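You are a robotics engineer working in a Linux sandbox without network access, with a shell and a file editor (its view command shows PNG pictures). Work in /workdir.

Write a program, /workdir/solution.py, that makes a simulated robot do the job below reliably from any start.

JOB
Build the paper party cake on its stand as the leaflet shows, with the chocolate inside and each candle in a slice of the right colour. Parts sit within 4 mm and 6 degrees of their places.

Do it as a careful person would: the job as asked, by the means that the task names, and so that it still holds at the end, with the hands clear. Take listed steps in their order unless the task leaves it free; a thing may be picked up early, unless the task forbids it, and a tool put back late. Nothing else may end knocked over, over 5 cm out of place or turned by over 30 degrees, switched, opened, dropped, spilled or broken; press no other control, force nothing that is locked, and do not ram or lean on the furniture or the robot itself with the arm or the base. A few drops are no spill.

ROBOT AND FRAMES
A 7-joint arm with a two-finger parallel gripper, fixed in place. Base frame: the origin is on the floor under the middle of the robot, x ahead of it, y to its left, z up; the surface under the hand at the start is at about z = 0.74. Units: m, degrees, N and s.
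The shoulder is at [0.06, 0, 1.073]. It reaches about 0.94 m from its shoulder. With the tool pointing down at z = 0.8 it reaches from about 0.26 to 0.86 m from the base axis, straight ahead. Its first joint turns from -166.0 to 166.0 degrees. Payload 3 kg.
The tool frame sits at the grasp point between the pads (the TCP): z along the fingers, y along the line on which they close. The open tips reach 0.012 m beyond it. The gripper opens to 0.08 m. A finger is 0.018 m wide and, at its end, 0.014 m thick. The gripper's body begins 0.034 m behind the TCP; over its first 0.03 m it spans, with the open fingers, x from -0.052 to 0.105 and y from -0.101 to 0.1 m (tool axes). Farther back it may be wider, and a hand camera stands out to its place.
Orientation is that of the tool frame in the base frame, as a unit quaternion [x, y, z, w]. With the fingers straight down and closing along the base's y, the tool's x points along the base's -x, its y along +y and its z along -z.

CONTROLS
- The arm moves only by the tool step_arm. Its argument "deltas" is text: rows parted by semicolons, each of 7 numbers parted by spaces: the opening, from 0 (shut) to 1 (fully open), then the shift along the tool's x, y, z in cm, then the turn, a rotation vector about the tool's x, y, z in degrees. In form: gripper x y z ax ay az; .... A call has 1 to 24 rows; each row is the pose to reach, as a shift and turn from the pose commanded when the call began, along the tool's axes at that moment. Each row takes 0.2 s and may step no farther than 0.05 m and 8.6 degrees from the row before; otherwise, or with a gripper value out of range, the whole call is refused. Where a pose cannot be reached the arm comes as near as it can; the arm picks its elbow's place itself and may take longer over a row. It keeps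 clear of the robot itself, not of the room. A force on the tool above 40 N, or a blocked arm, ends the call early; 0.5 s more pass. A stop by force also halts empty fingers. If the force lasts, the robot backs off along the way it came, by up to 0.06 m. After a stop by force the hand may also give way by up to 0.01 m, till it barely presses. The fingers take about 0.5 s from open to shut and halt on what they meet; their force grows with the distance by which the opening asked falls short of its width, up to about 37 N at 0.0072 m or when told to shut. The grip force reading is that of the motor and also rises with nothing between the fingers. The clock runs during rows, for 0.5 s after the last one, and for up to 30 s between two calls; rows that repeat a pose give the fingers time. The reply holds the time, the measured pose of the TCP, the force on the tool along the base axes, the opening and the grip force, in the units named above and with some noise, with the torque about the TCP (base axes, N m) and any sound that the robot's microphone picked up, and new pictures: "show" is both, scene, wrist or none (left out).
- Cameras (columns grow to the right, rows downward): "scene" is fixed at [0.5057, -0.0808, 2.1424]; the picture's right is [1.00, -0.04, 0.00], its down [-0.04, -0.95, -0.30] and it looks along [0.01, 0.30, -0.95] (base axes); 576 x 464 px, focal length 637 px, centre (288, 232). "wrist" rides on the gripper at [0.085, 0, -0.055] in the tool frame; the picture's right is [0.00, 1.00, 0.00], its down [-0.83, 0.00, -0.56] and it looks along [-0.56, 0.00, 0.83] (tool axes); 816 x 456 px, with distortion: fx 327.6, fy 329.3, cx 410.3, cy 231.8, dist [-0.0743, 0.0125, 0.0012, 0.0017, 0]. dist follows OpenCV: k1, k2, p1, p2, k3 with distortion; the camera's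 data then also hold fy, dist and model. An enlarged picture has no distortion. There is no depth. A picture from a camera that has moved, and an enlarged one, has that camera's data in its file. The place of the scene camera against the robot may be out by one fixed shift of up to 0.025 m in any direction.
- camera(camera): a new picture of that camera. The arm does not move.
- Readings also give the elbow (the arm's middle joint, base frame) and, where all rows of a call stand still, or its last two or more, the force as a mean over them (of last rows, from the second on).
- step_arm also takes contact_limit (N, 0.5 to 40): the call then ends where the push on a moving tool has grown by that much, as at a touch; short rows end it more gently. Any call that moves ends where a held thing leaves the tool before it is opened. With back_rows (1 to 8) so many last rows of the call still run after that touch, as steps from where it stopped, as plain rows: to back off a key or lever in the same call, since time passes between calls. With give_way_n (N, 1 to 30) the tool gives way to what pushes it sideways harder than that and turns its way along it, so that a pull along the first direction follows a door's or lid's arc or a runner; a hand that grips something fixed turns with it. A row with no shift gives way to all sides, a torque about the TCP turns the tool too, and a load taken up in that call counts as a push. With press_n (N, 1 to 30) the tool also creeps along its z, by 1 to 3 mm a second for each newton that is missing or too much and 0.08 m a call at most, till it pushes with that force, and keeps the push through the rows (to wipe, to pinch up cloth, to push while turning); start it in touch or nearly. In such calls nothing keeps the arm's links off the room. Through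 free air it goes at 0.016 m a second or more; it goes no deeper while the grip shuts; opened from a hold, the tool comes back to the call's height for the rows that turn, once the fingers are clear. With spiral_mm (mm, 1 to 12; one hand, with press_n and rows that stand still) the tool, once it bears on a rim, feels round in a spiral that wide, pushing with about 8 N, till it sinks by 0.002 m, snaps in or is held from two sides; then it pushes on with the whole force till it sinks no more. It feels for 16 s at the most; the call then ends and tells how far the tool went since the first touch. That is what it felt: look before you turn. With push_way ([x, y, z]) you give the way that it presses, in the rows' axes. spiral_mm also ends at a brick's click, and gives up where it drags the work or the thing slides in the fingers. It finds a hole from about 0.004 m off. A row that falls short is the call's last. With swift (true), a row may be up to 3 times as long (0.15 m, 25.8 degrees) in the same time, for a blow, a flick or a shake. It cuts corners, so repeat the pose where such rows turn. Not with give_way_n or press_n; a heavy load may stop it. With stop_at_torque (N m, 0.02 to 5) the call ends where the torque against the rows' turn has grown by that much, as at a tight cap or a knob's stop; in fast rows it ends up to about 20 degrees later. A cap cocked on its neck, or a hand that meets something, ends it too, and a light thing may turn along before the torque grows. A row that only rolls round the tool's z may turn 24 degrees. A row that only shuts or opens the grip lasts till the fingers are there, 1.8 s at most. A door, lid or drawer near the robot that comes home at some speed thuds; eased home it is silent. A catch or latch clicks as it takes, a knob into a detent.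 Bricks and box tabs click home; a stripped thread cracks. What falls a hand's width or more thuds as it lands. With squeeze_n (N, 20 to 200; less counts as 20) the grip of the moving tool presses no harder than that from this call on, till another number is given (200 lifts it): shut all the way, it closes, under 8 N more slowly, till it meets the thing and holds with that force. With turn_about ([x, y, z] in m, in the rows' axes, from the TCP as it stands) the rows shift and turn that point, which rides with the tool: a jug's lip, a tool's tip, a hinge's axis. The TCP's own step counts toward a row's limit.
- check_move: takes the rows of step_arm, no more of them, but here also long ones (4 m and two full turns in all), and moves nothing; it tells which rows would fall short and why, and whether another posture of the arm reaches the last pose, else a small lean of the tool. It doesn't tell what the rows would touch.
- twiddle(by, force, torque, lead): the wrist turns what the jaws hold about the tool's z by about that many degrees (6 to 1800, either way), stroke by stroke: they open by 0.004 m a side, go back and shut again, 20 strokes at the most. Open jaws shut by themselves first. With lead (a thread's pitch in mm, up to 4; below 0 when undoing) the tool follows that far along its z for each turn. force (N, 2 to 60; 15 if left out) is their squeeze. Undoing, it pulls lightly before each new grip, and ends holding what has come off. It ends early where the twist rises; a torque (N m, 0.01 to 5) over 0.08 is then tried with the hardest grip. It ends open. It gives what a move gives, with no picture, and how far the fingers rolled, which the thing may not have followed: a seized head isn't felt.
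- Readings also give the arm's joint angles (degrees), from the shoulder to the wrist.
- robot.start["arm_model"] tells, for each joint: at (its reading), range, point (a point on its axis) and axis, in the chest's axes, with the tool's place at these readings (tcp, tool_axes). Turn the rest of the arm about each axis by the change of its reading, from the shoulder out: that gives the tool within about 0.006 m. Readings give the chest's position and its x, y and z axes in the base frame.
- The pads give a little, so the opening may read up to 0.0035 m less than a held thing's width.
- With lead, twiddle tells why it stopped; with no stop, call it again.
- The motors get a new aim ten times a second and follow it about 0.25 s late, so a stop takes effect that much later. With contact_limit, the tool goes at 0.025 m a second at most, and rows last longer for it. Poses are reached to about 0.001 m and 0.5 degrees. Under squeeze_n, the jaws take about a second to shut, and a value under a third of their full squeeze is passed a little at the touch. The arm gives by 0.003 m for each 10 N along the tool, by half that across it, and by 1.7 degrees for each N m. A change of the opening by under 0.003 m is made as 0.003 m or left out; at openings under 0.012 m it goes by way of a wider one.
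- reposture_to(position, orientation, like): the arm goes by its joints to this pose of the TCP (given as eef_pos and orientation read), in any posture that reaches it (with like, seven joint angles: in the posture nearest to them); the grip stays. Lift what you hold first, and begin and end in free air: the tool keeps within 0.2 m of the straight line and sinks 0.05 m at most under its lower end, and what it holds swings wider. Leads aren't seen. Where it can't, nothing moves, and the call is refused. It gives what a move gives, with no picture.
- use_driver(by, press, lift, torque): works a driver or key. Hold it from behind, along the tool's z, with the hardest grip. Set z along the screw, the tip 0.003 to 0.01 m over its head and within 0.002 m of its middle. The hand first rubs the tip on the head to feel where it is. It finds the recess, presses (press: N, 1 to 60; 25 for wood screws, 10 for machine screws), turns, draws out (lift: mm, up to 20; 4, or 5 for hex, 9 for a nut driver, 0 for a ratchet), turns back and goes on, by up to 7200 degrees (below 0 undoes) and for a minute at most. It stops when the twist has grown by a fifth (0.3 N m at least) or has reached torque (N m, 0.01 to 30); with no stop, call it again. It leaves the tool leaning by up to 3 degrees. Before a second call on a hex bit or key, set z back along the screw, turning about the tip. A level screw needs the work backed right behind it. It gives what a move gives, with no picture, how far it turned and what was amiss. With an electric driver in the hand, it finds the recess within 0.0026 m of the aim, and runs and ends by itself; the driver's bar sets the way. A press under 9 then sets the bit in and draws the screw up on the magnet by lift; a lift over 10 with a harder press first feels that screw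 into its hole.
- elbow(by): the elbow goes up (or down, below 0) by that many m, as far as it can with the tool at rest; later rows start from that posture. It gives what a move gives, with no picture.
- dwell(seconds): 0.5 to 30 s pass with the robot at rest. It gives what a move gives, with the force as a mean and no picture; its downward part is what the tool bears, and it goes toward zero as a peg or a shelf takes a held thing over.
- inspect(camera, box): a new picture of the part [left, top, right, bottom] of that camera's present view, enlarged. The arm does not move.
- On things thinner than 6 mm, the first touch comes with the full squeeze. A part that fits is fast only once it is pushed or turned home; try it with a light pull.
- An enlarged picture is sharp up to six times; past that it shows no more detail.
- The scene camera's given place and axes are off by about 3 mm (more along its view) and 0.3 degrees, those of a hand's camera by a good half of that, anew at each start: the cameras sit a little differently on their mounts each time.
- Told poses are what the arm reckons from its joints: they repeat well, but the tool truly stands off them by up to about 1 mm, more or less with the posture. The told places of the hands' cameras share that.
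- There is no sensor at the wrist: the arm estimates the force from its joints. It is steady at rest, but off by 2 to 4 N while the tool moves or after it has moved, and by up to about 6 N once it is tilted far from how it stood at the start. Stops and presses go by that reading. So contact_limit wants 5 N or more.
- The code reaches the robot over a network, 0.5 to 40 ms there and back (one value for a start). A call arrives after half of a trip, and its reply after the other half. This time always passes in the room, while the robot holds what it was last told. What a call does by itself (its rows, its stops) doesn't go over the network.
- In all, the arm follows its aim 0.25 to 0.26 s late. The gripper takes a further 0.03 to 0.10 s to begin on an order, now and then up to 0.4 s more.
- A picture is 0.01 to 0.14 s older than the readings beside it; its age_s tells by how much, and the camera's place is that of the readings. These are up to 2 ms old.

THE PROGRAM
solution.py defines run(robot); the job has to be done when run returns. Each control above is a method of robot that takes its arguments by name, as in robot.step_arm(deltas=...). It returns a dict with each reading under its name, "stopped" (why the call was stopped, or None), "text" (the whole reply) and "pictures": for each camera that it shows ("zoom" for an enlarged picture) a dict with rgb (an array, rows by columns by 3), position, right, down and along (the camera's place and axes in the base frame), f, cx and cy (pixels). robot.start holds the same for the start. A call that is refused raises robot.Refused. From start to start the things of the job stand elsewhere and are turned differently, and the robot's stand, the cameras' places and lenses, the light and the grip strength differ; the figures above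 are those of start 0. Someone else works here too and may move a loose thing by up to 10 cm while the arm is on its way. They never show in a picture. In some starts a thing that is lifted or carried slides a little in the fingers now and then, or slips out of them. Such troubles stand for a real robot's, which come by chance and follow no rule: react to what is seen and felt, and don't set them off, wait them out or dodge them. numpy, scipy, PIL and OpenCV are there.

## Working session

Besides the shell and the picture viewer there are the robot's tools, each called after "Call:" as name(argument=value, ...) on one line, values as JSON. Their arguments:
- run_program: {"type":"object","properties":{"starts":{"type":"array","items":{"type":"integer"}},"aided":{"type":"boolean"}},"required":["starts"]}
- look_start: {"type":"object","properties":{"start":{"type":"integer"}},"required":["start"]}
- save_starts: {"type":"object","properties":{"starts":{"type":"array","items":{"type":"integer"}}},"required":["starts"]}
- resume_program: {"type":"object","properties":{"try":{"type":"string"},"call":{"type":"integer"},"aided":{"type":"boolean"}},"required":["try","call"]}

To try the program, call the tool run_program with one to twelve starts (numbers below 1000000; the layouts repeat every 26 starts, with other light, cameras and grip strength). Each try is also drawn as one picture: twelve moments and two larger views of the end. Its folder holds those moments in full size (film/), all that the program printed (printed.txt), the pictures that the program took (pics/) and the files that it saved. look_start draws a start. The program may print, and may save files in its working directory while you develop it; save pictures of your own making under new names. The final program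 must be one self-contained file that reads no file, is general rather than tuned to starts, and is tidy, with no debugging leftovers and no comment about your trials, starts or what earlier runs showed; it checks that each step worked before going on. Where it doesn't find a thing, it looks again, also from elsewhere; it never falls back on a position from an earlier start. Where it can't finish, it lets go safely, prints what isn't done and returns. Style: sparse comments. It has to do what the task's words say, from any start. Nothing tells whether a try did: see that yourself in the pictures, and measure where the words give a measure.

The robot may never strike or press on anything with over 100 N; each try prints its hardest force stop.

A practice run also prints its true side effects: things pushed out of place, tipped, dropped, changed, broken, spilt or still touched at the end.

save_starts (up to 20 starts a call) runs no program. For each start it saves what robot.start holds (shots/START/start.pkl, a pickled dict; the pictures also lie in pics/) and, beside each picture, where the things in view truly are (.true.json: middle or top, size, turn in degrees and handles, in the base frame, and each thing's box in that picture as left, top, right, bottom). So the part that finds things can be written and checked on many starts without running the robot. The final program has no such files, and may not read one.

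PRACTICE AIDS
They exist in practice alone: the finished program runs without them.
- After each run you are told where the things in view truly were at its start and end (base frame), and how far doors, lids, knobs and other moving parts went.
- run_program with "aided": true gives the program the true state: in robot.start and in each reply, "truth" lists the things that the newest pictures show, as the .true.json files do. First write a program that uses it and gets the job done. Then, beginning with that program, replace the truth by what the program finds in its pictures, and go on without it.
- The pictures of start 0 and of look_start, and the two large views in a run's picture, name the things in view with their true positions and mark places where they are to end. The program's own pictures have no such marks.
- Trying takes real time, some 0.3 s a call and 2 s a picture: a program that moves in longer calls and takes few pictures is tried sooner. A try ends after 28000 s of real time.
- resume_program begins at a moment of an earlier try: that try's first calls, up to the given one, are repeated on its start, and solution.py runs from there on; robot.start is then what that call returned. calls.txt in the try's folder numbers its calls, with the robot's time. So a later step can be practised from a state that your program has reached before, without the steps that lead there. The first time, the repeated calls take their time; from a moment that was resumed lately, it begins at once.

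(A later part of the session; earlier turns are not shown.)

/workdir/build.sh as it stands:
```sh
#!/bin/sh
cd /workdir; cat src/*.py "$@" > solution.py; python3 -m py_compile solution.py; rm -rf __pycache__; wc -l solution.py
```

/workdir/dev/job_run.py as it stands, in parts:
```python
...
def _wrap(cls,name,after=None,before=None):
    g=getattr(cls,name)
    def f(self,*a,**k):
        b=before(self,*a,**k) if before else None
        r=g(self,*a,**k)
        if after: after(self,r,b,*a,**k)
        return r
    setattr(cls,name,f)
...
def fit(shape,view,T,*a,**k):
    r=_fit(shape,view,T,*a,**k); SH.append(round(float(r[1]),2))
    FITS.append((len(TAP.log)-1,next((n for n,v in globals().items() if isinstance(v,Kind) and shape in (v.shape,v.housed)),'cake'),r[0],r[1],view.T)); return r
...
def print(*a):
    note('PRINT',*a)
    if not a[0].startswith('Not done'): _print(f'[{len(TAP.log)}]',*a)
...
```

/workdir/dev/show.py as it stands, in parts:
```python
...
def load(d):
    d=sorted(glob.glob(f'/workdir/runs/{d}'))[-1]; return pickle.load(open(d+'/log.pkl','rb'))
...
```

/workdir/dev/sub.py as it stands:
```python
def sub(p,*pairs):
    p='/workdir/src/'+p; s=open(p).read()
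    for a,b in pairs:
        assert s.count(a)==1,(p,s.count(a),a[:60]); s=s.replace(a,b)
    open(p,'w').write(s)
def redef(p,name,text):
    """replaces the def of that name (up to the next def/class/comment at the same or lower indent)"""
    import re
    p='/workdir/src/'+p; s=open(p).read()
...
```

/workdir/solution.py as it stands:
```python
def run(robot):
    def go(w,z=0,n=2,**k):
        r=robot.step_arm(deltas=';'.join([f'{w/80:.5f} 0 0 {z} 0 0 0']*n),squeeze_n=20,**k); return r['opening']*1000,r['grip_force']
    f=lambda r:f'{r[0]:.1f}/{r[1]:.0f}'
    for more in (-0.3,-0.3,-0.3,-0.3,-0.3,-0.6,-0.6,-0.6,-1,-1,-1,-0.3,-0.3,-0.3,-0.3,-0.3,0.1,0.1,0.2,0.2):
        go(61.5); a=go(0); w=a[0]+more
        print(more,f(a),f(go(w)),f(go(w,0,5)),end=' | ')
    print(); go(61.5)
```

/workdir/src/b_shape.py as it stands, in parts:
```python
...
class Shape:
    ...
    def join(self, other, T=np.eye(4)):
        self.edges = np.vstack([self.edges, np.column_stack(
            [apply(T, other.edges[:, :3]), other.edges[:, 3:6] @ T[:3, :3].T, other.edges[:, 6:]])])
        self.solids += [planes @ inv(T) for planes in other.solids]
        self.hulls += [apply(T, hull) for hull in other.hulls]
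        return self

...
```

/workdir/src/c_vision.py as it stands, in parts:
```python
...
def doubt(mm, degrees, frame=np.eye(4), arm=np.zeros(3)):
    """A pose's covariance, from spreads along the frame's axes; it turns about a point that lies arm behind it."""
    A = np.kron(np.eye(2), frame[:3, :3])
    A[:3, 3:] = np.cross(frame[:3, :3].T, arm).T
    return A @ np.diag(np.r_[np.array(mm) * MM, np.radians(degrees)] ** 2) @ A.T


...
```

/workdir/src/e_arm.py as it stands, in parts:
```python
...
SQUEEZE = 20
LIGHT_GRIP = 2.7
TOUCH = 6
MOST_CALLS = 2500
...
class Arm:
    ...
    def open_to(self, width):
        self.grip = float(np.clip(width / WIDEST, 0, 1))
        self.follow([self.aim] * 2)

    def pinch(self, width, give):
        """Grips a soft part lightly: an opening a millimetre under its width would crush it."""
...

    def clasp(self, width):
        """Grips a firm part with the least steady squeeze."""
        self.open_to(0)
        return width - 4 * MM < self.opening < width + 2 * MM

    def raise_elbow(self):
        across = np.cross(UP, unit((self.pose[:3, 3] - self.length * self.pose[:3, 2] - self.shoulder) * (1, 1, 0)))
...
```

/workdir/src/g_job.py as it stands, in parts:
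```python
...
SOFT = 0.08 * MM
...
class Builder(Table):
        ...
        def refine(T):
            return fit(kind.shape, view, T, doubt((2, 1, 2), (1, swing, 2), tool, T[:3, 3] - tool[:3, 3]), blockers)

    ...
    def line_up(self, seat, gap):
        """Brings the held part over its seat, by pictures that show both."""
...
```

```bash
cd /workdir; cat src/g_job.py
```

```text
# ---------------------------------------------------------------- building

PITCHES = (0, 10, -10, 20, -20, 30, -30, 40, -40)
GAP_TO_TAKE, GAP_TO_LEAVE = 10 * MM, 6 * MM
SEATED = 1.3 * MM
SOFT = 0.08 * MM

# on the host, at an offset in its frame, turned by yaw against the stand
Seat = namedtuple('Seat', 'host offset yaw')


def grasps(kind):
    """Poses of the tool in the part's frame, each with the width that it holds and a cost."""
    for (n, (x, y, across, width)), (m, tip), flip, pitch in itertools.product(
            enumerate(kind.grips), enumerate(kind.tips), (0, 180) if kind.period == 360 else (0,), PITCHES):
        height = tip + np.abs(flat(pitch)[:2]) @ (12, 9)
        grasp = pose(np.array([x, y, height]) * MM) @ turn('z', across - 90 + flip) @ DOWN @ turn('y', pitch)
        yield grasp, width * MM, 3 * (n > 0) + 1.5 * m + (abs(pitch) / 20) ** 1.5 + (pitch < 0) * abs(pitch) / 20


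def spins(period):
    return np.array([turn('z', a) for a in range(0, 360, period or 15)])


def tip_height(grasp, width):
    return apply(grasp, finger_skin(width))[:, 2].min()


class Builder(Table):
    def built(self):
        return [part for part in self.parts if part.seat]

    def place_of(self, seat):
        return pose(apply(level(seat.host.T), seat.offset), self.stand.T[:3, :3]) @ turn('z', seat.yaw)

    def seats(self, part):
        """The free places for this part in the cake."""
        if part.kind is SLICE:
            seats = [Seat(self.stand, tuple(flat(bay) * BAY_RADIUS), bay) for bay in BAYS[part.colour]]
        else:
            under, height = STACK[part.kind]
            seats = [Seat(host, (0, 0, height * MM), 0) for host in [self.stand] + self.built() if host.kind is under
                     and (part.kind is not CANDLE or host.colour == CANDLE_GOES_IN[part.colour])]
        return [seat for seat in seats if seat not in [other.seat for other in self.parts]]

    def waysides(self, part):
        """Clear places on the mat where the part can be set down to be taken anew."""
        places = cuboid(np.arange(-0.33, 0.34, 0.015), np.arange(-0.17, 0.075, 0.015), [0])
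        poses = np.array([self.mat.T @ pose(place) for place in places])
        relief, size = self.relief(part), norm(part.kind.shape.corners[:, :2], axis=1).max()
        cost = 10 * np.abs(norm(poses[:, :2, 3], axis=1) - 0.55)
        for radius in np.arange(0, size + 0.045, 5 * MM):
            taken = relief.room(poses, ring(radius, MM, 48))[Relief.WIDE] < 0
            cost[taken] += np.inf if radius < size + 5 * MM else 1
        best = [k for k in np.argsort(cost)[:40:4] if np.isfinite(cost[k]) and not part.kind.housed]
        return [Seat(self.mat, tuple(places[k]), 0) for k in best]

    def heights(self, kind, seat, grasp, width):
        """How far over the seat the part first meets it, and how far over it the fingers must let go."""
        if seat.host is self.mat:
            return 0.0, 0.0
        return kind.entry, max(kind.rim + 1.2 * MM - tip_height(grasp, width), 0.0)

    def blindness(self, relief, poses, point):
        """A cost where something stands between the camera and the point, which is given in the tool's frame."""
        return 5 * (relief.room(poses, np.linspace(point, self.arm.mount[:3, 3], 25)[2:])[Relief.TIGHT] < 0)

    def best_landing(self, relief, kind, grasp, width, seats):
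        """The least awkward seat for a part held like that: cost, seat and the tool's pose."""
        best = (np.inf, None, None)
        for seat in seats:
            entry, rise = self.heights(kind, seat, grasp, width)
            turns = spins(0 if seat.host is self.mat else kind.period)
            poses = shifted(self.place_of(seat), UP * rise) @ turns @ grasp
            cost = (self.awkwardness(relief, poses, width + GAP_TO_LEAVE)
                    + self.blindness(relief, poses, apply(inv(grasp), UP * (kind.rim + 3 * MM)))
                    + 0.3 * np.abs(self.arm.posture(poses)[2]) / 90)
            if cost.min() < best[0]:
                best = (cost.min(), seat, poses[cost.argmin()])
        return best

    def choose(self, parts):
        """The best grasp on any of the parts; one that serves for a seat goes before one that needs a stop."""
        plans = []
        for part in parts:
            relief, kind = self.relief(part), part.kind
            for grasp, width, cost in grasps(kind):
                turned = spins(kind.period) @ grasp
                poses = part.T @ turned
                cost = (cost + self.awkwardness(relief, poses, width + GAP_TO_TAKE)
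                        + self.blindness(relief, poses, apply(inv(grasp), UP * kind.height / 2))
                        + 0.3 * np.abs(self.arm.posture(poses)[2]) / 90)
                if np.isfinite(cost.min()):
                    landing = self.best_landing(relief, kind, grasp, width, self.seats(part))[0]
                    plans.append((cost.min() + min(landing, 30), part, turned[cost.argmin()], width))
        if not plans:
            raise Setback(f'no way to take the {parts[0]}')
        return min(plans, key=lambda plan: plan[0])

    # -- looking closely

    def close_up(self, *point_sets, margin=8 * MM):
        points = np.vstack(point_sets)
        return self.arm.look(np.vstack([points + margin * axis for axis in np.vstack([np.eye(3), -np.eye(3)])]))

    def sight(self, part):
        """Sets a loose part's pose by a close picture."""
        view = self.close_up(part.corners)
        shape = part.kind.housed or part.kind.shape
        blockers = self.blockers(part, *[t for t in self.fixtures if t.kind is HOLDER and apart(t.T, part.T) < 0.02])
        spread = doubt((2, 2, 1), (3, 3, 3) if tilt(part.T) > 4 else (0.5, 0.5, 3))
        T, share = fit(shape, view, part.T, spread, blockers, reaches=(4, 3, 2, 1.2, 0.7, 0.5))
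        if share < BORNE_OUT:
            self.lost_at, part.T = part.T[:3, 3], None
            raise Setback(f'the {part} is not where it was')
        part.T = T

    def sight_held(self, view):
        """Finds how the part sits in the fingers; it is squashed a little, and may have slid or swung."""
        kind, tool, blockers = self.held.kind, view.tool, self.blockers()
        give = 1 - kind.give * self.arm.state['grip_force'] / self.width
        squash = inv(self.in_hand) @ np.diag([1, give, 1, 1]) @ self.in_hand
        swing = 1 if kind is CHOCOLATE else 4

        def refine(T):
            return fit(kind.shape, view, T, doubt((2, 1, 2), (1, swing, 2), tool, T[:3, 3] - tool[:3, 3]), blockers)

        T, share = refine(tool @ self.in_hand @ squash)
        if share < 0.8:
            guesses = [tool @ turn('y', a * swing) @ self.in_hand @ squash for a in range(-7, 8)]
            guesses = search(kind.shape, view, guesses, 16 * MM, 0.8 * MM, blockers, tool[:3, [0, 2]].T)
            T, share = max([(T, share + 0.04), *map(refine, guesses[:5])], key=lambda result: result[1])
        if share < 0.55:
            raise Setback(f'the {self.held} is not seen in the fingers')
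        self.in_hand = inv(tool) @ T @ inv(squash)
        view.hand += kind.shape.solids_at(T)

    def sight_cake(self, view, host=None):
        """Sets the poses of the stand and all on it as this picture shows them."""
        things = [self.stand] + self.built()
        whole = Shape()
        for thing in things:
            whole.join(thing.kind.shape, inv(self.stand.T) @ thing.T)
        T, share = fit(whole, view, self.stand.T, doubt((1.5, 1.5, 1), (0.1, 0.1, 0.5)), self.blockers(*things))
        if share > 0.4:
            change = level(T) @ inv(self.stand.T)
            for thing in things:
                thing.T = change @ thing.T
        if host in self.parts:
            T, share = fit(host.kind.shape, view, host.T, doubt((0.7, 0.7, 0.3), (0.2, 0.2, 1.5)), self.blockers(host),
                           reaches=(1.5, 1, 0.7, 0.5))
            if share > 0.5:
                host.T = T

    # -- taking and setting down

    def clear_of(self, part, tool):
        """The pose from which the open fingers come down on the part."""
        way = unit(UP - tool[:3, 1] * tool[2, 1])
        rise = (part.corners @ way).max() - (apply(tool, finger_skin(WIDEST)) @ way).min() + 10 * MM
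        return shifted(tool, way * rise)

    def take(self, parts):
        arm = self.arm
        _, part, grasp, width = self.choose(parts)
        self.travel(self.clear_of(part, part.T @ grasp))
        arm.open_to(width + GAP_TO_TAKE)
        self.sight(part)
        if not np.isfinite(self.awkwardness(self.relief(part), (part.T @ grasp)[None], width + GAP_TO_LEAVE)[0]):
            raise Setback(f'the {part} has to be taken another way')
        above = self.clear_of(part, part.T @ grasp)
        arm.move(above)
        for _ in range(3):
            if arm.move(part.T @ grasp, contact_limit=TOUCH):
                arm.move(above)
                raise Setback(f'something is in the way at the {part}')
            self.sight(part)
            if apart(part.T @ grasp, arm.pose) < 1 * MM:
                break
        self.in_hand = inv(arm.pose) @ part.T
        if not (arm.pinch(width, part.kind.give) if part.kind.give > SOFT else arm.clasp(width)):
            arm.open_to(width + GAP_TO_TAKE)
            arm.move(above)
            raise Setback(f'the {part} was not gripped')
        self.held, self.width = part, width
        self.run_path(arm.between(arm.aim, shifted(arm.aim, UP * 20 * MM), 5 * MM))

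    def over(self, seat, gap):
        """The tool's pose that holds the part so far over its seat, turned as little as need be."""
        T = self.place_of(seat)
        yaw = heading(level(inv(T) @ self.arm.pose @ self.in_hand)[:2, 0])
        period = 0 if seat.host is self.mat else self.held.kind.period
        return shifted(T @ turn('z', yaw - wrap(yaw, period) if period else yaw), UP * gap) @ inv(self.in_hand)

    def line_up(self, seat, gap):
        """Brings the held part over its seat, by pictures that show both."""
        arm, kind = self.arm, self.held.kind
        for attempt in range(5):
            around = apply(self.place_of(seat), ring(45, kind.rim / MM, 8) * MM)
            view = self.close_up(apply(arm.pose @ self.in_hand, kind.shape.corners), around, margin=4 * MM)
            self.sight_held(view)
            self.sight_cake(view, seat.host)
            goal = self.over(seat, gap)
            miss = difference(arm.pose @ self.in_hand, goal @ self.in_hand)
            if attempt and np.hypot(*miss[:2]) < (0.4 + 0.1 * attempt) * MM and norm(miss[3:]) < np.radians(1):
                return
            if not np.isfinite(self.awkwardness(self.relief(), goal[None], self.width)[0]):
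                raise Setback(f'the {self.held} has turned in the fingers')
            above = shifted(goal, UP * 4 * MM)
            if arm.follow(arm.between(arm.aim, above) + [above, goal, goal], contact_limit=TOUCH + 2):
                raise Setback(f'the {self.held} met something over its seat')

    def lower(self, seat, rise):
        """Lowers the part until it bears; returns how far over its seat it then is."""
        arm, kind = self.arm, self.held.kind
        for push in (TOUCH, 10):
            arm.move(self.over(seat, rise or -(0.3 * push - 0.8) * MM), 5 * MM, contact_limit=push)
            view = self.close_up(apply(arm.pose @ self.in_hand, kind.shape.corners), margin=15 * MM)
            self.sight_held(view)
            self.sight_cake(view)
            miss = (arm.pose @ self.in_hand - self.place_of(seat))[:3, 3] - UP * rise
            if miss[2] < SEATED or norm(miss[:2]) > 1 * MM:
                break
        return miss[2]

    def put(self):
        arm, part = self.arm, self.held
        grasp, relief = inv(self.in_hand), self.relief()
        cost, seat, tool = self.best_landing(relief, part.kind, grasp, self.width, self.seats(part))
        if seat is None:
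            cost, seat, tool = self.best_landing(relief, part.kind, grasp, self.width, self.waysides(part))
        if seat is None:
            raise Stuck(f'no way to set the {part} down')
        entry, rise = self.heights(part.kind, seat, grasp, self.width)
        self.travel(shifted(tool, UP * (entry - rise + 15 * MM)))
        self.line_up(seat, entry + 3 * MM)
        if self.lower(seat, rise) > SEATED:
            self.run_path(arm.between(arm.aim, self.over(seat, entry + 8 * MM), 10 * MM))
            raise Setback(f'the {part} did not go home')
        part.T = shifted(arm.pose @ self.in_hand, -UP * rise)
        self.let_go(part)
        self.check(part, seat)

    def let_go(self, part):
        self.held = None
        self.arm.open_to(self.width + GAP_TO_LEAVE)
        self.arm.move(self.clear_of(part, self.arm.aim), 10 * MM)

    def check(self, part, seat):
        """Sees whether the part sits where it was put."""
        kind = part.kind
        inside = kind is CHOCOLATE and seat.host is not self.mat
        if inside:
            self.view_from_near(part.T[:3, 3], 0.18, 0, 85)
        view = self.close_up(part.corners, margin=15 * MM)
        self.sight_cake(view)
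        blockers = self.blockers(part, *[seat.host] * inside)
        home = level(pose((*part.T[:2, 3], self.place_of(seat)[2, 3]), part.T[:3, :3]))
        home, fair = fit(kind.shape, view, home, doubt((2, 2, 0.15), (0.1, 0.1, 2)), blockers, reaches=(4, 3, 2, 1.2, 0.7, 0.5))
        T, share = fit(kind.shape, view, part.T, doubt((1.5, 1.5, 1.5), (3, 3, 2)), blockers)
        if max(fair, share) < 0.5:
            self.lost_at, part.T = part.T[:3, 3], None
            raise Setback(f'the {part} is not where it was put')
        part.T = T if share > fair + 0.1 else home
        if seat.host is not self.mat:
            if not self.sits(part, seat) and not inside:
                raise Setback(f'the {part} sits badly')
            part.seat = seat

    def sits(self, part, seat):
        miss = inv(self.place_of(seat)) @ part.T
        yaw = wrap(heading(miss[:2, 0]), part.kind.period) if part.kind.period else 0
        return norm(miss[:3, 3]) < 3 * MM and np.hypot(tilt(miss), yaw) < 5

    # -- the whole job

    def recover(self):
        arm = self.arm
        if self.held and (arm.opening < 2 * MM or arm.state['grip_force'] < 0.6):
            self.lost_at, self.held.T, self.held = arm.pose[:3, 3] * (1, 1, 0) + UP * self.mat.T[2, 3], None, None
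        if not self.held:
            self.survey(self.lost_at)

    def build(self):
        self.lost_at = None
        self.get_bearings()
        for kind, colour, count in STEPS:
            setbacks = 0
            while todo := [part for part in self.parts if (part.kind, part.colour) == (kind, colour) and not part.seat]:
                try:
                    if not self.held:
                        if not (seen := [part for part in todo if part.T is not None]):
                            raise Setback(f'the {todo[0]} was not found')
                        self.take(seen)
                    self.put()
                except Setback as setback:
                    print(f'Trying again: {setback}.')
                    setbacks += 1
                    if setbacks > 4 + count:
                        raise Stuck(str(setback))
                    self.recover()
        self.view_from_near(self.stand.T[:3, 3] + UP * 0.06, 0.3, 0, 50)


def run(robot):
    builder = Builder(Arm(robot))
    try:
        builder.build()
    except (Stuck, Setback, robot.Refused) as reason:
        print(f'Stopped: {reason}.')
    for part in builder.parts:
        if not part.seat:
            print(f'Not done: the {part} is not in its place.')
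```

```bash
cd /workdir; cat dev/job_run.py dev/sub.py dev/show.py dev/lib.py; cat /tmp/plan.py; ls runs; ls shots; nproc; free -g
```

```text
import pickle,time,traceback
class Tap:
    """records every reply"""
    def __init__(s,robot): s.r=robot; s.start=robot.start; s.Refused=robot.Refused; s.log=[]
    def __getattr__(s,name):
        def f(**kw):
            r=getattr(s.r,name)(**kw); q=dict(r)
            if q.get('pictures'): q['pictures']={c:dict(p,rgb=cv2.imencode('.png',p['rgb'])[1]) for c,p in q['pictures'].items()}
            s.log.append((name,kw,q))
            if name=='step_arm' and (r['stopped'] or 'contact_limit' in kw or r.get('sound')):
                note('step',kw.get('contact_limit'),'stop:',str(r['stopped'])[8:17] if 'as much as was asked' in str(r['stopped']) else r['stopped'],'F',np.round(r['force'],1),'z %.4f'%r['eef_pos'][2],'open %.1f'%(r['opening']*1000),r.get('sound') or '')
            return r
        return f
NOTES=[]
def note(*a): NOTES.append(f'[{len(TAP.log)}] '+' '.join(str(x) for x in a))
def _wrap(cls,name,after=None,before=None):
    g=getattr(cls,name)
    def f(self,*a,**k):
        b=before(self,*a,**k) if before else None
        r=g(self,*a,**k)
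        if after: after(self,r,b,*a,**k)
        return r
    setattr(cls,name,f)
def _d(A,B): d=difference(A,B); return f'{(d[:3]/MM).round(1)} {np.degrees(d[3:]).round(1)}'
_fit=fit; SH=[]; FITS=[]
def fit(shape,view,T,*a,**k):
    r=_fit(shape,view,T,*a,**k); SH.append(round(float(r[1]),2))
    FITS.append((len(TAP.log)-1,next((n for n,v in globals().items() if isinstance(v,Kind) and shape in (v.shape,v.housed)),'cake'),r[0],r[1],view.T)); return r
def _sh():
    s=SH[:] if len(SH)<5 else [SH[0],'..',max(SH)]; SH.clear(); return s
_wrap(Builder,'choose',lambda s,r,b,*a: note('CHOOSE',r[1],'cost %.1f'%r[0],'pitch %.0f'%np.degrees(np.arcsin(r[2][2,0])),'w %.0f'%(r[3]/MM),'tip %.1f'%(tip_height(r[2],r[3])/MM),'r %.2f'%np.hypot(*r[1].T[:2,3])))
_wrap(Builder,'sight',lambda s,r,b,p: note(' sight',_d(b,p.T),_sh()),lambda s,p:(SH.clear(),p.T)[1])
_wrap(Builder,'sight_held',lambda s,r,b,v: note(' held',_d(b,s.in_hand),_sh(),'open %.1f/%.1f'%(s.arm.opening/MM,s.arm.state['grip_force'])),lambda s,v:(SH.clear(),s.in_hand)[1])
_wrap(Builder,'sight_cake',lambda s,r,b,v,h=None: note(' cake',_d(b[0],s.stand.T),_d(b[1],h.T) if h in s.parts else '',_sh()),lambda s,v,h=None:(SH.clear(),(s.stand.T,h and h.T))[1])
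_wrap(Arm,'pinch',lambda s,r,b,*w: note(' pinch',r,'tries',(s.calls-b)//2,'%.1f/%.1fN'%(s.opening/MM,s.state['grip_force'])),lambda s,*w:s.calls)
_wrap(Builder,'lower',lambda s,r,b,*a: note(' left %.1f'%(r/MM)))
_wrap(Builder,'sits',lambda s,r,b,p,seat: note(' SITS',p,r,((inv(s.place_of(seat))@p.T)[:3,3]/MM).round(1),'tilt %.1f'%tilt(p.T),'yaw %.1f'%wrap(heading((inv(s.place_of(seat))@p.T)[:2,0])),_sh()))
_wrap(Builder,'get_bearings',lambda s,r,b: (note('fix',(s.arm.fix[:3,3]/MM).round(1),np.degrees(rotvec(s.arm.fix)).round(2),'stand',s.stand.T[:3,3],'missing',[str(p) for p in s.missing()]),
    pickle.dump(dict(fix=s.arm.fix,gains=s.gains,things=[(x.kind.name,x.colour,x.T) for x in s.fixtures+s.parts]),open('world.pkl','wb'))))
_print=print
def print(*a):
    note('PRINT',*a)
    if not a[0].startswith('Not done'): _print(f'[{len(TAP.log)}]',*a)
_run=run
def run(robot):
    global TAP,MOST_CALLS
    MOST_CALLS=DEV_CALLS
    np.set_printoptions(precision=4,suppress=True,linewidth=200)
    TAP=Tap(robot); t=time.process_time()
    try: _run(TAP)
    except Exception: print(traceback.format_exc()[-700:])
    finally:
        _print('calls',len(TAP.log),'cpu %.0f'%(time.process_time()-t),'clock',max([r.get('clock',0) for _,_,r in TAP.log]+[0]))
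        open('notes.txt','w').write('\n'.join(NOTES)+'\n')
        pickle.dump(dict(start=robot.start,log=TAP.log,fits=FITS),open('log.pkl','wb'))
DEV_CALLS=620
def sub(p,*pairs):
    p='/workdir/src/'+p; s=open(p).read()
    for a,b in pairs:
        assert s.count(a)==1,(p,s.count(a),a[:60]); s=s.replace(a,b)
    open(p,'w').write(s)
def redef(p,name,text):
    """replaces the def of that name (up to the next def/class/comment at the same or lower indent)"""
    import re
    p='/workdir/src/'+p; s=open(p).read()
    m=re.search(r'^( *)def '+name+r'\(.*\n(?:(?:\1 +\S.*)?\n)*',s,re.M); assert m,name
    old=m.group(0); tail=len(old)-len(old.rstrip('\n'))
    s=s[:m.start()]+(text.strip('\n')+'\n'*tail if text.strip() else '')+s[m.end():]; open(p,'w').write(s)
exec(open('/workdir/dev/lib.py').read())
def load(d):
    d=sorted(glob.glob(f'/workdir/runs/{d}'))[-1]; return pickle.load(open(d+'/log.pkl','rb'))
def view_at(L,n):
    r=L['log'][n][2]; p=list(r['pictures'].values())[0]; v=View(dict(p,rgb=cv2.imdecode(p['rgb'],1)))
    F=[f for f in L['fits'] if f[0]==n]
    if F: v.T=F[0][4]
    return v,F
if __name__=='__main__':
    L=load(sys.argv[1]); ims=[];lab=[]; raw='raw' in sys.argv
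    for n in [int(a)-1 for a in sys.argv[2:] if a.isdigit()]:
        v,F=view_at(L,n); best={}
        for _,name,T,sh,_ in F:
            if name!='cake' and sh>best.get(name,(0,-1))[1]: best[name]=(T,sh)
        im=v.rgb if raw else draw(v,[(globals()[k].shape,T) for k,(T,sh) in best.items()])
        ims.append(cv2.resize(im,(816,456))); lab.append(f'{n+1} '+' '.join(f'{k} {s:.2f}' for k,(T,s) in best.items()))
    sheet(ims,'/tmp/a.png',cols=2,labels=lab,scale=0.8 if len(ims)>2 else 0.9)
import sys,pickle,json,glob,time,os
os.environ.setdefault('OMP_NUM_THREADS','1')
for f in sorted(glob.glob('/workdir/src/*.py')): exec(compile(open(f).read(),f,'exec'))
np.set_printoptions(precision=3,suppress=True,linewidth=200)
def V(f,fix=np.eye(4)):
    if f.endswith('.pkl'):
        r=pickle.load(open(f,'rb')); return View(list(r['pictures'].values())[0])
    p=json.load(open(f[:-4]+'.json')); p['rgb']=cv2.imread(f)[...,::-1]; return View(p)
def start(k): return pickle.load(open(f'/workdir/shots/{k}/start.pkl','rb'))
def truth(k): return json.load(open(f'/workdir/shots/{k}/pics/000_scene.true.json'))['things']
def draw(view,items,blockers=(),im=None,r=20):
    im=view.rgb.copy() if im is None else im
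    for shape,T in items:
        e=find_edges(view,shape,T,0.6*MM,blockers)
        if e is None: continue
        for p,t,o in zip(view.project(apply(T,e['local'])),e['trust'],e['offset']):
            cv2.circle(im,(int(p[0]*16),int(p[1]*16)),r,(0,0,255) if t>0.3 and abs(o)<max(1.2,.3*MM*e['scale']) else (255,0,0),-1,cv2.LINE_AA,4)
    return im
def sheet(ims,name,cols=2,flip=True,scale=1,labels=None):
    H=max(i.shape[0] for i in ims);W=max(i.shape[1] for i in ims)
    m=np.zeros((H*((len(ims)+cols-1)//cols),W*cols,3),np.uint8)
    for k,i in enumerate(ims):
        m[k//cols*H:k//cols*H+i.shape[0],k%cols*W:k%cols*W+i.shape[1]]=i[::-1,::-1] if flip else i
        if labels: cv2.putText(m,str(labels[k]),(k%cols*W+4,k//cols*H+int(16/scale)),0,.5/scale,(255,255,0),max(1,int(1/scale+.5)))
    cv2.imwrite(name,cv2.resize(m,None,fx=scale,fy=scale,interpolation=cv2.INTER_AREA)[...,::-1])
PAL=dict(pink=(255,120,200),brown=(140,70,20),teal=(0,255,255),gold=(255,220,0),white=(255,255,255),blue=(0,0,255),pale=(120,255,120),mat=(20,60,50))
def paint(view):
    im=np.zeros_like(view.rgb)
    for n,m in list(colour_masks(view).items())[::-1]: im[m]=PAL[n]
    return im
class Ended(Exception): pass
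class Replay:
    """gives back the recorded replies in order"""
    class Refused(Exception): pass
    def __init__(s,d):
        L=pickle.load(open(d+'/log.pkl','rb')); s.start=L['start']; s.log=L['log']; s.k=0
    def reply(s,k):
        r=dict(s.log[k][2])
        if r.get('pictures'): r['pictures']={c:dict(p,rgb=cv2.imdecode(p['rgb'],1)) for c,p in r['pictures'].items()}
        return r
    def __getattr__(s,name):
        def f(**kw):
            if s.k>=len(s.log) or s.log[s.k][0]!=name: raise Ended(f'call {s.k} {name}')
            s.k+=1; return s.reply(s.k-1)
        return f
NAMES={'cake slice box':'slice','paper candle':'candle','round tier box':'round tier box','foil-wrapped chocolate':'chocolate','round tier lid':'lid','small top tier':'top tier'}
KINDS={k.name:k for k in (STAND,HOLDER,LEAFLET,MAT,OTHER_WORK,SLICE,BOX,CHOCOLATE,LID,TOP,STAR,CANDLE)}
def middle(kind,T):
    c=kind.shape.corners; return apply(T,(c.min(0)+c.max(0))/2)
def rundir(k,pat='01[0-2]'): return sorted(glob.glob(f'/workdir/runs/{pat}_start{k}'))[-1]
exec(open('/workdir/dev/lib.py').read())
class R0:
    def __init__(s,st): s.start=st
def world(k,pat='01[0-2]'):
    d=rundir(k,pat); W=pickle.load(open(d+'/world.pkl','rb')); b=Builder(Arm(R0(start(k))))
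    th=W['things']; n=len(b.parts)
    b.stand.T,b.mat.T,b.leaflet.T=[t[2] for t in th[:3]]
    b.fixtures+= [Thing(KINDS[a],c,T) for a,c,T in th[3:-n]]
    for p,t in zip(b.parts,th[-n:]): p.T=t[2]
    return b
if __name__=='__main__':
  for k in map(int,sys.argv[1:]):
    b=world(k); out=[]; t0=time.time()
    for kind,colour,count in STEPS:
        for _ in range(count):
            todo=[p for p in b.parts if (p.kind,p.colour)==(kind,colour) and not p.seat]
            try:
                c,p,g,w=b.choose(todo)
                c2,seat,tool=b.best_landing(b.relief(p),kind,g,w,b.seats(p))
                out.append(f"{kind.name[:2]}{c:.0f}/{c2:.0f}p{np.degrees(np.arcsin(g[2,0])):.0f}"+('s' if w>0.06 else ''))
            except Setback as e: out.append(kind.name[:2]+'NONE'); p=todo[0]; seat=None
            seat=seat or b.seats(p)[0]; p.seat=seat; p.T=b.place_of(seat)
    print(k,*out,'%.0fs'%(time.time()-t0))
003_start0
004_start0
005_start9
006_start17
007_start0
008_start0
009_start0
010_start0
010_start2
011_start1
011_start10
011_start11
011_start12
011_start13
011_start3
011_start4
011_start5
011_start6
011_start7
011_start8
011_start9
012_start3
013_start3
014_start3
015_start3
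016_start3
017_start1
017_start3
017_start7
017_start9
018_start3
019_start9
0
1
10
11
12
13
14
15
16
17
18
19
2
20
21
22
23
24
25
3
4
5
6
7
8
9
2
               total        used        free      shared  buff/cache   available
Mem:               3           0           3           0           0           3
Swap:              0           0           0
```

View /workdir/start0/pics/000_scene.png

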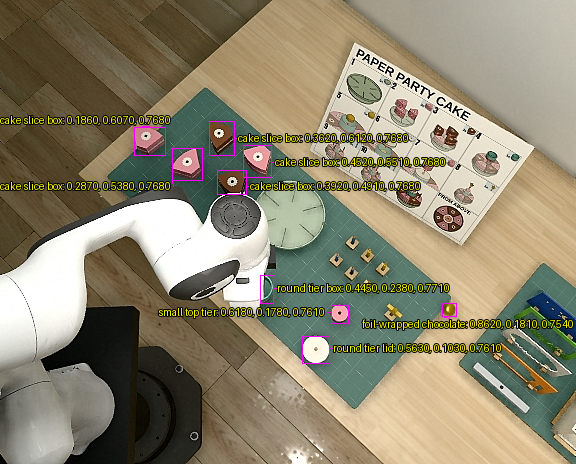

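```bash
cd /workdir; cat > /tmp/e1.py <<'EOF'
exec(open('/workdir/dev/sub.py').read())
redef('e_arm.py','pinch','')
redef('e_arm.py','clasp','''
    def clasp(self, width):
        """Grips with the least steady squeeze, which the paper parts bear."""
        self.open_to(0)
        return width - 4 * MM < self.opening < width + 2 * MM
''')
sub('e_arm.py',("LIGHT_GRIP = 2.7\n",""))
sub('g_job.py',("SOFT = 0.08 * MM\n",""),
 ("if not (arm.pinch(width, part.kind.give) if part.kind.give > SOFT else arm.clasp(width)):","if not arm.clasp(width):"),
 ("""        def refine(T):
            return fit(kind.shape, view, T, doubt((2, 1, 2), (1, swing, 2), tool, T[:3, 3] - tool[:3, 3]), blockers)

        T, share = refine(tool @ self.in_hand @ squash)
        if share < 0.8:
""","""        def refine(T, reaches=(3, 2, 1.2, 0.7, 0.5)):
            spread = doubt((2, 1, 2), (1, swing, 2), tool, T[:3, 3] - tool[:3, 3])
            return fit(kind.shape, view, T, spread, blockers, reaches)

        T, share = max((refine(tool @ self.in_hand @ squash, reaches) for reaches in ((0.7, 0.5, 0.5), (3, 2, 1.2, 0.7, 0.5))),
                       key=lambda result: result[1])
        if share < 0.8:
"""),
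 ("self.line_up(seat, entry + 3 * MM)","self.line_up(seat, entry + (6 if part.kind.housed else 3) * MM)"),
 ("part.T = T if share > fair + 0.1 else home","part.T = T if share > fair + 0.1 and T[2, 3] > home[2, 3] else home"),
 ("        if share < BORNE_OUT:\n            self.lost_at","        if share < 0.5:\n            self.lost_at"),
)
s=open('/workdir/dev/job_run.py').read()
s='\n'.join(l for l in s.split('\n') if not l.startswith("_wrap(Arm,'pinch'"))
s=s.replace('DEV_CALLS=620','DEV_CALLS=800')
open('/workdir/dev/job_run.py','w').write(s)
EOF
python3 /tmp/e1.py; ./build.sh dev/job_run.py; df -h /workdir /tmp | cat; du -sh runs; du -sh runs/017_start3; ls runs/017_start3
```

```text
1369 solution.py
Filesystem      Size  Used Avail Use% Mounted on
/dev/vda        252G  3.2G   78G   4% /
/dev/vda        252G  3.2G   78G   4% /
1.7G	runs
170M	runs/017_start3
calls.txt
film
film.png
log.pkl
notes.txt
pics
printed.txt
solution.py
world.pkl
```

Call:
run_program(starts=[14,15,16,18,19,20])

```text
start 14: the program ran to its end; ended at 135 s after 93 calls; force stops 0; side effects: none; picture: runs/020_start14/film.png
truly, at the start (base frame, m): cake slice box middle [0.487, 0.515, 0.768], turned -45.0 degrees; paper candle middle [0.693, 0.304, 0.782], turned -45.0 degrees; cake slice box middle [0.363, 0.519, 0.768], turned -45.0 degrees; paper candle middle [0.725, 0.272, 0.782], turned -45.0 degrees; cake slice box middle [0.287, 0.653, 0.768], turned -33.0 degrees; paper candle middle [0.686, 0.233, 0.782], turned -45.0 degrees; cake slice box middle [0.351, 0.317, 0.768], turned 41.0 degrees; paper candle middle [0.757, 0.24, 0.782], turned -45.0 degrees; cake slice box middle [0.27, 0.484, 0.768], turned -148.0 degrees; paper candle middle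 [0.654, 0.265, 0.782], turned -45.0 degrees; cake slice box middle [0.423, 0.579, 0.768], turned -45.0 degrees; paper candle middle [0.718, 0.202, 0.782], turned -45.0 degrees; round tier box middle [0.491, 0.17, 0.771], turned 177.0 degrees; foil-wrapped chocolate middle [0.794, 0.211, 0.758], turned 122.0 degrees; round tier lid middle [0.677, 0.172, 0.761], turned -49.0 degrees; small top tier middle [0.826, 0.107, 0.761], turned -121.0 degrees
truly, at the end (base frame, m): cake slice box middle [0.487, 0.515, 0.768], turned -45.0 degrees; paper candle middle [0.693, 0.304, 0.782], turned -45.0 degrees; cake slice box middle [0.363, 0.519, 0.768], turned -45.0 degrees; paper candle middle [0.725, 0.272, 0.782], turned -45.0 degrees; cake slice box middle [0.287, 0.653, 0.768], turned -32.0 degrees; paper candle middle [0.686, 0.233, 0.782], turned -45.0 degrees; cake slice box middle [0.351, 0.317, 0.768], turned 41.0 degrees; paper candle middle [0.757, 0.24, 0.782], turned -45.0 degrees; cake slice box middle [0.27, 0.484, 0.768], turned -148.0 degrees; paper candle middle [0.654, 0.265, 0.782], turned -45.0 degrees; cake slice box middle [0.423, 0.579, 0.768], turned -45.0 degrees; paper candle middle [0.718, 0.202, 0.782], turned -45.0 degrees; round tier box middle [0.491, 0.17, 0.771], turned 177.0 degrees; foil-wrapped chocolate middle [0.794, 0.211, 0.758], turned 122.0 degrees; round tier lid middle [0.677, 0.172, 0.761], turned -49.0 degrees; small top tier middle [0.826, 0.107, 0.761], turned -121.0 degrees
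[51] Trying again: the pink slice was not gripped.
[54] Trying again: the pink slice is not where it was.
[60] Trying again: the pink slice is not where it was.
[66] Trying again: the pink slice is not where it was.
[75] Trying again: the pink slice is not where it was.
[81] Trying again: the pink slice is not where it was.
[87] Trying again: the pink slice is not where it was.
[93] Trying again: the pink slice is not where it was.
[93] Stopped: the pink slice is not where it was.
calls 93 cpu 17 clock 134.5

start 15: the program ran to its end; ended at 242 s after 187 calls; force stops 0; side effects: none; picture: runs/020_start15/film.png
truly, at the start (base frame, m): cake slice box middle [0.431, 0.579, 0.768], turned -71.0 degrees; paper candle middle [0.728, 0.339, 0.782], turned -45.0 degrees; cake slice box middle [0.262, 0.465, 0.768], turned -42.0 degrees; paper candle middle [0.76, 0.308, 0.782], turned -45.0 degrees; cake slice box middle [0.299, 0.638, 0.768], turned 125.0 degrees; paper candle middle [0.721, 0.269, 0.782], turned -45.0 degrees; cake slice box middle [0.489, 0.232, 0.768], turned -111.0 degrees; paper candle middle [0.792, 0.276, 0.782], turned -45.0 degrees; cake slice box middle [0.356, 0.396, 0.768], turned -144.0 degrees; paper candle middle [0.689, 0.301, 0.782], turned -45.0 degrees; cake slice box middle [0.578, 0.609, 0.764], turned -42.0 degrees; paper candle middle [0.753, 0.237, 0.782], turned -45.0 degrees; round tier box middle [0.662, 0.212, 0.771], turned -9.0 degrees; foil-wrapped chocolate middle [0.81, 0.243, 0.758], turned -132.0 degrees; round tier lid middle [0.628, 0.099, 0.761], turned 148.0 degrees; small top tier middle [0.7, 0.047, 0.761], turned -166.0 degrees
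truly, at the end (base frame, m): cake slice box middle [0.551, 0.367, 0.804], turned -45.0 degrees; paper candle middle [0.728, 0.339, 0.782], turned -45.0 degrees; cake slice box middle [0.6, 0.354, 0.804], turned 15.0 degrees; paper candle middle [0.76, 0.308, 0.782], turned -45.0 degrees; cake slice box middle [0.636, 0.39, 0.804], turned 75.0 degrees; paper candle middle [0.721, 0.269, 0.782], turned -45.0 degrees; cake slice box middle [0.538, 0.417, 0.804], turned -105.0 degrees; paper candle middle [0.792, 0.276, 0.782], turned -45.0 degrees; cake slice box middle [0.574, 0.452, 0.804], turned -165.0 degrees; paper candle middle [0.689, 0.301, 0.782], turned -45.0 degrees; cake slice box middle [0.624, 0.438, 0.804], turned 134.0 degrees; paper candle middle [0.753, 0.237, 0.782], turned -45.0 degrees; round tier box middle [0.587, 0.403, 0.835], turned 8.0 degrees; foil-wrapped chocolate middle [0.81, 0.243, 0.758], turned -132.0 degrees; round tier lid middle [0.628, 0.099, 0.761], turned 148.0 degrees; small top tier middle [0.7, 0.047, 0.761], turned -166.0 degrees
[187] Trying again: no way to take the gold chocolate.
[187] Trying again: no way to take the gold chocolate.
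[187] Trying again: no way to take the gold chocolate.
[187] Trying again: no way to take the gold chocolate.
[187] Trying again: no way to take the gold chocolate.
[187] Trying again: no way to take the gold chocolate.
[187] Stopped: no way to take the gold chocolate.
calls 187 cpu 18 clock 242.0

start 16: the program ran to its end; ended at 178 s after 142 calls; force stops 0; side effects: pc slice4 broken; picture: runs/020_start16/film.png
truly, at the start (base frame, m): cake slice box middle [0.515, 0.237, 0.768], turned 24.0 degrees; paper candle middle [0.764, 0.304, 0.782], turned -45.0 degrees; cake slice box middle [0.402, 0.526, 0.768], turned -111.0 degrees; paper candle middle [0.795, 0.272, 0.782], turned -45.0 degrees; cake slice box middle [0.442, 0.652, 0.768], turned -39.0 degrees; paper candle middle [0.757, 0.233, 0.782], turned -45.0 degrees; cake slice box middle [0.422, 0.294, 0.768], turned -145.0 degrees; paper candle middle [0.827, 0.24, 0.782], turned -45.0 degrees; cake slice box middle [0.334, 0.413, 0.768], turned -62.0 degrees; paper candle middle [0.725, 0.265, 0.782], turned -45.0 degrees; cake slice box middle [0.494, 0.579, 0.768], turned -45.0 degrees; paper candle middle [0.788, 0.202, 0.782], turned -45.0 degrees; round tier box middle [0.572, 0.151, 0.771], turned -146.0 degrees; foil-wrapped chocolate middle [0.884, 0.184, 0.758], turned -45.0 degrees; round tier lid middle [0.675, 0.089, 0.761], turned 155.0 degrees; small top tier middle [0.857, 0.064, 0.761], turned -22.0 degrees
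truly, at the end (base frame, m): cake slice box middle [0.671, 0.354, 0.804], turned 75.0 degrees; paper candle middle [0.764, 0.304, 0.782], turned -45.0 degrees; cake slice box middle [0.402, 0.526, 0.768], turned -111.0 degrees; paper candle middle [0.795, 0.272, 0.782], turned -45.0 degrees; cake slice box middle [0.587, 0.331, 0.804], turned -46.0 degrees; paper candle middle [0.757, 0.233, 0.782], turned -45.0 degrees; cake slice box middle [0.422, 0.294, 0.768], turned -145.0 degrees; paper candle middle [0.827, 0.24, 0.782], turned -45.0 degrees; cake slice box middle [0.334, 0.412, 0.768], turned -60.0 degrees; paper candle middle [0.725, 0.265, 0.782], turned -45.0 degrees; cake slice box middle [0.494, 0.579, 0.768], turned -45.0 degrees; paper candle middle [0.788, 0.202, 0.782], turned -45.0 degrees; round tier box middle [0.572, 0.151, 0.771], turned -146.0 degrees; foil-wrapped chocolate middle [0.884, 0.184, 0.758], turned -45.0 degrees; round tier lid middle [0.675, 0.089, 0.761], turned 155.0 degrees; small top tier middle [0.857, 0.064, 0.761], turned -22.0 degrees
[85] Trying again: the pink slice was not gripped.
[88] Trying again: the pink slice is not where it was.
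[94] Trying again: the pink slice is not where it was.
[106] Trying again: the pink slice was not gripped.
[115] Trying again: the pink slice was not gripped.
[124] Trying again: the pink slice was not gripped.
[133] Trying again: the pink slice was not gripped.
[142] Trying again: the pink slice was not gripped.
[142] Stopped: the pink slice was not gripped.
calls 142 cpu 14 clock 177.9

start 18: the program ran to its end; ended at 169 s after 129 calls; force stops 0; side effects: pc slice0 broken; picture: runs/020_start18/film.png
truly, at the start (base frame, m): cake slice box middle [0.452, 0.621, 0.768], turned -45.0 degrees; paper candle middle [0.658, 0.41, 0.782], turned -45.0 degrees; cake slice box middle [0.328, 0.625, 0.768], turned -45.0 degrees; paper candle middle [0.689, 0.378, 0.782], turned -45.0 degrees; cake slice box middle [0.195, 0.688, 0.768], turned 1.0 degrees; paper candle middle [0.651, 0.339, 0.782], turned -45.0 degrees; cake slice box middle [0.392, 0.561, 0.768], turned -45.0 degrees; paper candle middle [0.721, 0.346, 0.782], turned -45.0 degrees; cake slice box middle [0.223, 0.491, 0.768], turned 102.0 degrees; paper candle middle [0.619, 0.371, 0.782], turned -45.0 degrees; cake slice box middle [0.388, 0.685, 0.768], turned -45.0 degrees; paper candle middle [0.682, 0.308, 0.782], turned -45.0 degrees; round tier box middle [0.339, 0.385, 0.771], turned -18.0 degrees; foil-wrapped chocolate middle [0.83, 0.284, 0.758], turned -153.0 degrees; round tier lid middle [0.631, 0.122, 0.761], turned -105.0 degrees; small top tier middle [0.654, 0.251, 0.761], turned 84.0 degrees
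truly, at the end (base frame, m): cake slice box middle [0.454, 0.622, 0.768], turned -45.0 degrees; cake slice box middle [0.328, 0.625, 0.768], turned -45.0 degrees; cake slice box middle [0.195, 0.688, 0.768], turned 1.0 degrees; cake slice box middle [0.392, 0.561, 0.768], turned -45.0 degrees; cake slice box middle [0.223, 0.491, 0.768], turned 102.0 degrees; cake slice box middle [0.388, 0.685, 0.768], turned -45.0 degrees; round tier box middle [0.339, 0.385, 0.771], turned -18.0 degrees; foil-wrapped chocolate middle [0.83, 0.284, 0.758], turned -153.0 degrees; cake stand middle [0.516, 0.474, 0.77], turned -45.0 degrees; cake project board middle [0.481, 0.438, 0.751], turned -45.0 degrees; cake leaflet middle [0.751, 0.619, 0.873], turned -37.0 degrees
[52] Trying again: the pink slice was not gripped.
[61] Trying again: the pink slice was not gripped.
[64] Trying again: the pink slice is not where it was.
[77] Trying again: the pink slice is not where it was.
[90] Trying again: the pink slice is not where it was.
[103] Trying again: the pink slice is not where it was.
[116] Trying again: the pink slice is not where it was.
[129] Trying again: the pink slice is not where it was.
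[129] Stopped: the pink slice is not where it was.
calls 129 cpu 21 clock 168.7

start 19: the program ran to its end; ended at 345 s after 262 calls; force stops 0; side effects: pc slice0 broken; pc slice4 broken; picture: runs/020_start19/film.png
truly, at the start (base frame, m): cake slice box middle [0.522, 0.621, 0.768], turned -45.0 degrees; paper candle middle [0.728, 0.41, 0.782], turned -45.0 degrees; cake slice box middle [0.48, 0.775, 0.764], turned -75.0 degrees; paper candle middle [0.76, 0.378, 0.782], turned -45.0 degrees; cake slice box middle [0.312, 0.677, 0.768], turned -114.0 degrees; paper candle middle [0.721, 0.339, 0.782], turned -45.0 degrees; cake slice box middle [0.462, 0.561, 0.768], turned -45.0 degrees; paper candle middle [0.792, 0.346, 0.782], turned -45.0 degrees; cake slice box middle [0.354, 0.574, 0.768], turned -148.0 degrees; paper candle middle [0.689, 0.371, 0.782], turned -45.0 degrees; cake slice box middle [0.384, 0.419, 0.768], turned 22.0 degrees; paper candle middle [0.753, 0.308, 0.782], turned -45.0 degrees; round tier box middle [0.6, 0.275, 0.771], turned 156.0 degrees; foil-wrapped chocolate middle [0.872, 0.288, 0.758], turned 115.0 degrees; round tier lid middle [0.666, 0.197, 0.761], turned 65.0 degrees; small top tier middle [0.893, 0.16, 0.752], turned 43.0 degrees
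truly, at the end (base frame, m): cake slice box middle [0.522, 0.621, 0.768], turned -45.0 degrees; paper candle middle [0.728, 0.41, 0.782], turned -45.0 degrees; cake slice box middle [0.48, 0.775, 0.764], turned -75.0 degrees; paper candle middle [0.76, 0.378, 0.782], turned -45.0 degrees; cake slice box middle [0.551, 0.438, 0.804], turned -45.0 degrees; paper candle middle [0.721, 0.339, 0.782], turned -45.0 degrees; cake slice box middle [0.462, 0.561, 0.768], turned -45.0 degrees; paper candle middle [0.792, 0.346, 0.782], turned -45.0 degrees; cake slice box middle [0.354, 0.573, 0.768], turned -147.0 degrees; paper candle middle [0.689, 0.371, 0.782], turned -45.0 degrees; cake slice box middle [0.384, 0.419, 0.768], turned 22.0 degrees; paper candle middle [0.753, 0.308, 0.782], turned -45.0 degrees; round tier box middle [0.6, 0.275, 0.771], turned 156.0 degrees; foil-wrapped chocolate middle [0.872, 0.288, 0.758], turned 115.0 degrees; round tier lid middle [0.666, 0.197, 0.761], turned 65.0 degrees; small top tier middle [0.893, 0.16, 0.752], turned 43.0 degrees
[68] Trying again: the pink slice was not gripped.
[71] Trying again: the pink slice is not where it was.
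[119] Trying again: the pink slice was not gripped.
[160] Trying again: the pink slice is not where it was.
[194] Trying again: the pink slice was not gripped.
[197] Trying again: the pink slice is not where it was.
[239] Trying again: the pink slice is not where it was.
[262] Trying again: the pink slice is not where it was.
[262] Stopped: the pink slice is not where it was.
calls 262 cpu 35 clock 344.9

start 20: the program ran to its end; ended at 480 s after 365 calls; force stops 0; side effects: none; picture: runs/020_start20/film.png
truly, at the start (base frame, m): cake slice box middle [0.452, 0.621, 0.768], turned -45.0 degrees; paper candle middle [0.658, 0.41, 0.782], turned -45.0 degrees; cake slice box middle [0.378, 0.351, 0.768], turned 50.0 degrees; paper candle middle [0.689, 0.378, 0.782], turned -45.0 degrees; cake slice box middle [0.303, 0.798, 0.768], turned -108.0 degrees; paper candle middle [0.651, 0.339, 0.782], turned -45.0 degrees; cake slice box middle [0.296, 0.452, 0.768], turned -114.0 degrees; paper candle middle [0.721, 0.346, 0.782], turned -45.0 degrees; cake slice box middle [0.266, 0.587, 0.768], turned 101.0 degrees; paper candle middle [0.619, 0.371, 0.782], turned -45.0 degrees; cake slice box middle [0.348, 0.656, 0.768], turned 28.0 degrees; paper candle middle [0.682, 0.308, 0.782], turned -45.0 degrees; round tier box middle [0.569, 0.252, 0.771], turned 9.0 degrees; foil-wrapped chocolate middle [0.825, 0.268, 0.758], turned 60.0 degrees; round tier lid middle [0.629, 0.148, 0.761], turned -127.0 degrees; small top tier middle [0.75, 0.166, 0.761], turned 82.0 degrees
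truly, at the end (base frame, m): cake slice box middle [0.48, 0.437, 0.804], turned -45.0 degrees; paper candle middle [0.478, 0.435, 0.842], turned -135.0 degrees; cake slice box middle [0.529, 0.425, 0.804], turned 15.0 degrees; paper candle middle [0.463, 0.487, 0.842], turned -15.0 degrees; cake slice box middle [0.503, 0.522, 0.804], turned -165.0 degrees; paper candle middle [0.502, 0.526, 0.842], turned 0.0 degrees; cake slice box middle [0.551, 0.509, 0.804], turned 135.0 degrees; paper candle middle [0.531, 0.421, 0.842], turned -30.0 degrees; cake slice box middle [0.565, 0.46, 0.804], turned 75.0 degrees; paper candle middle [0.568, 0.458, 0.842], turned -14.0 degrees; cake slice box middle [0.467, 0.486, 0.804], turned -105.0 degrees; round tier box middle [0.516, 0.473, 0.835], turned 40.0 degrees; round tier lid middle [0.515, 0.473, 0.863], turned -97.0 degrees; small top tier middle [0.514, 0.473, 0.878], turned 67.0 degrees; star topper middle [0.514, 0.473, 0.909], turned -46.0 degrees; cake stand middle [0.516, 0.473, 0.77], turned -45.0 degrees
calls 365 cpu 32 clock 480.4
```

```bash
cd /workdir; cat > /tmp/t20.py <<'EOF'
import pickle,sys,glob,numpy as np
for pat in sys.argv[1:]:
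  for d in sorted(glob.glob('/workdir/runs/'+pat)):
    L=pickle.load(open(d+'/log.pkl','rb')); log=L['log']; out=[]; prev=1
    for n,(name,kw,r) in enumerate(log):
        if name=='step_arm':
            g=float(kw['deltas'].split()[0])
            if g==0 and prev>0:
                nx=[q for a,_,q in log[n+1:n+3] if 'opening' in q]
                out.append(f"[{n+1}] {log[n-1][2].get('opening',po)*1000:.1f}>{r['opening']*1000:.1f}/{r['grip_force']:.1f}N dt{r['clock']-pc:.1f}"+(f" >{nx[0]['opening']*1000:.1f}/{nx[0]['grip_force']:.1f}" if nx else ''))
            prev=g
        if 'opening' in r: po=r['opening']; pc=r['clock']
    print(d[-12:]); print('   '+'\n   '.join(out[:9]))
EOF
python3 /tmp/t20.py '020_*'
```

```text
/020_start14
   [49] 62.1>47.0/16.3N dt1.6 >61.0/0.1
/020_start15
   [49] 61.1>49.0/17.0N dt1.4 >48.4/17.2
   [68] 61.5>49.0/17.2N dt1.4 >47.9/17.4
   [86] 61.8>48.4/17.8N dt1.5 >48.1/17.1
   [103] 61.1>49.0/17.8N dt1.4 >49.0/18.3
   [120] 61.9>48.3/17.9N dt1.4 >47.3/17.1
   [140] 73.2>60.1/18.1N dt1.4 >58.3/17.2
   [160] 61.6>48.4/16.9N dt1.6 >48.0/17.1
   [177] 67.9>57.1/19.4N dt1.6 >57.1/19.8
/020_start16
   [48] 61.2>48.6/17.0N dt1.4 >47.4/17.3
   [66] 61.6>48.2/17.5N dt1.6 >47.8/17.2
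   [83] 61.8>46.8/17.9N dt1.8 >61.6/0.1
   [104] 61.6>46.2/17.2N dt1.6 >61.2/0.0
   [113] 61.2>45.6/17.5N dt1.6 >61.6/0.0
   [122] 61.6>45.6/17.8N dt1.6 >61.6/0.1
   [131] 61.6>45.6/17.3N dt1.6 >61.6/0.0
   [140] 61.6>45.6/17.7N dt1.8 >61.6/0.0
/020_start18
   [50] 61.1>47.5/16.7N dt1.6 >61.4/0.0
   [59] 61.4>45.5/17.1N dt1.8 >61.4/0.0
/020_start19
   [48] 60.9>48.6/16.9N dt1.7 >48.6/17.7
   [66] 61.5>46.8/19.3N dt1.6 >61.2/0.2
   [117] 61.2>46.5/16.9N dt1.6 >62.1/0.1
   [192] 62.1>44.4/17.3N dt2.1 >61.2/0.0
/020_start20
   [47] 62.0>48.3/15.4N dt1.9 >48.3/15.1
   [64] 61.2>49.0/15.4N dt1.6 >49.0/15.5
   [84] 61.1>48.8/15.0N dt1.9 >48.8/15.1
   [103] 61.8>48.6/15.7N dt1.9 >48.6/15.9
   [121] 61.6>48.8/14.6N dt1.9 >48.8/14.4
   [140] 61.8>47.9/14.2N dt1.4 >47.9/14.8
   [162] 67.8>57.1/16.1N dt1.9 >57.1/16.2
   [180] 38.0>26.1/18.1N dt1.6 >26.1/17.9
   [198] 68.1>55.3/15.2N dt1.8 >55.3/15.2
```

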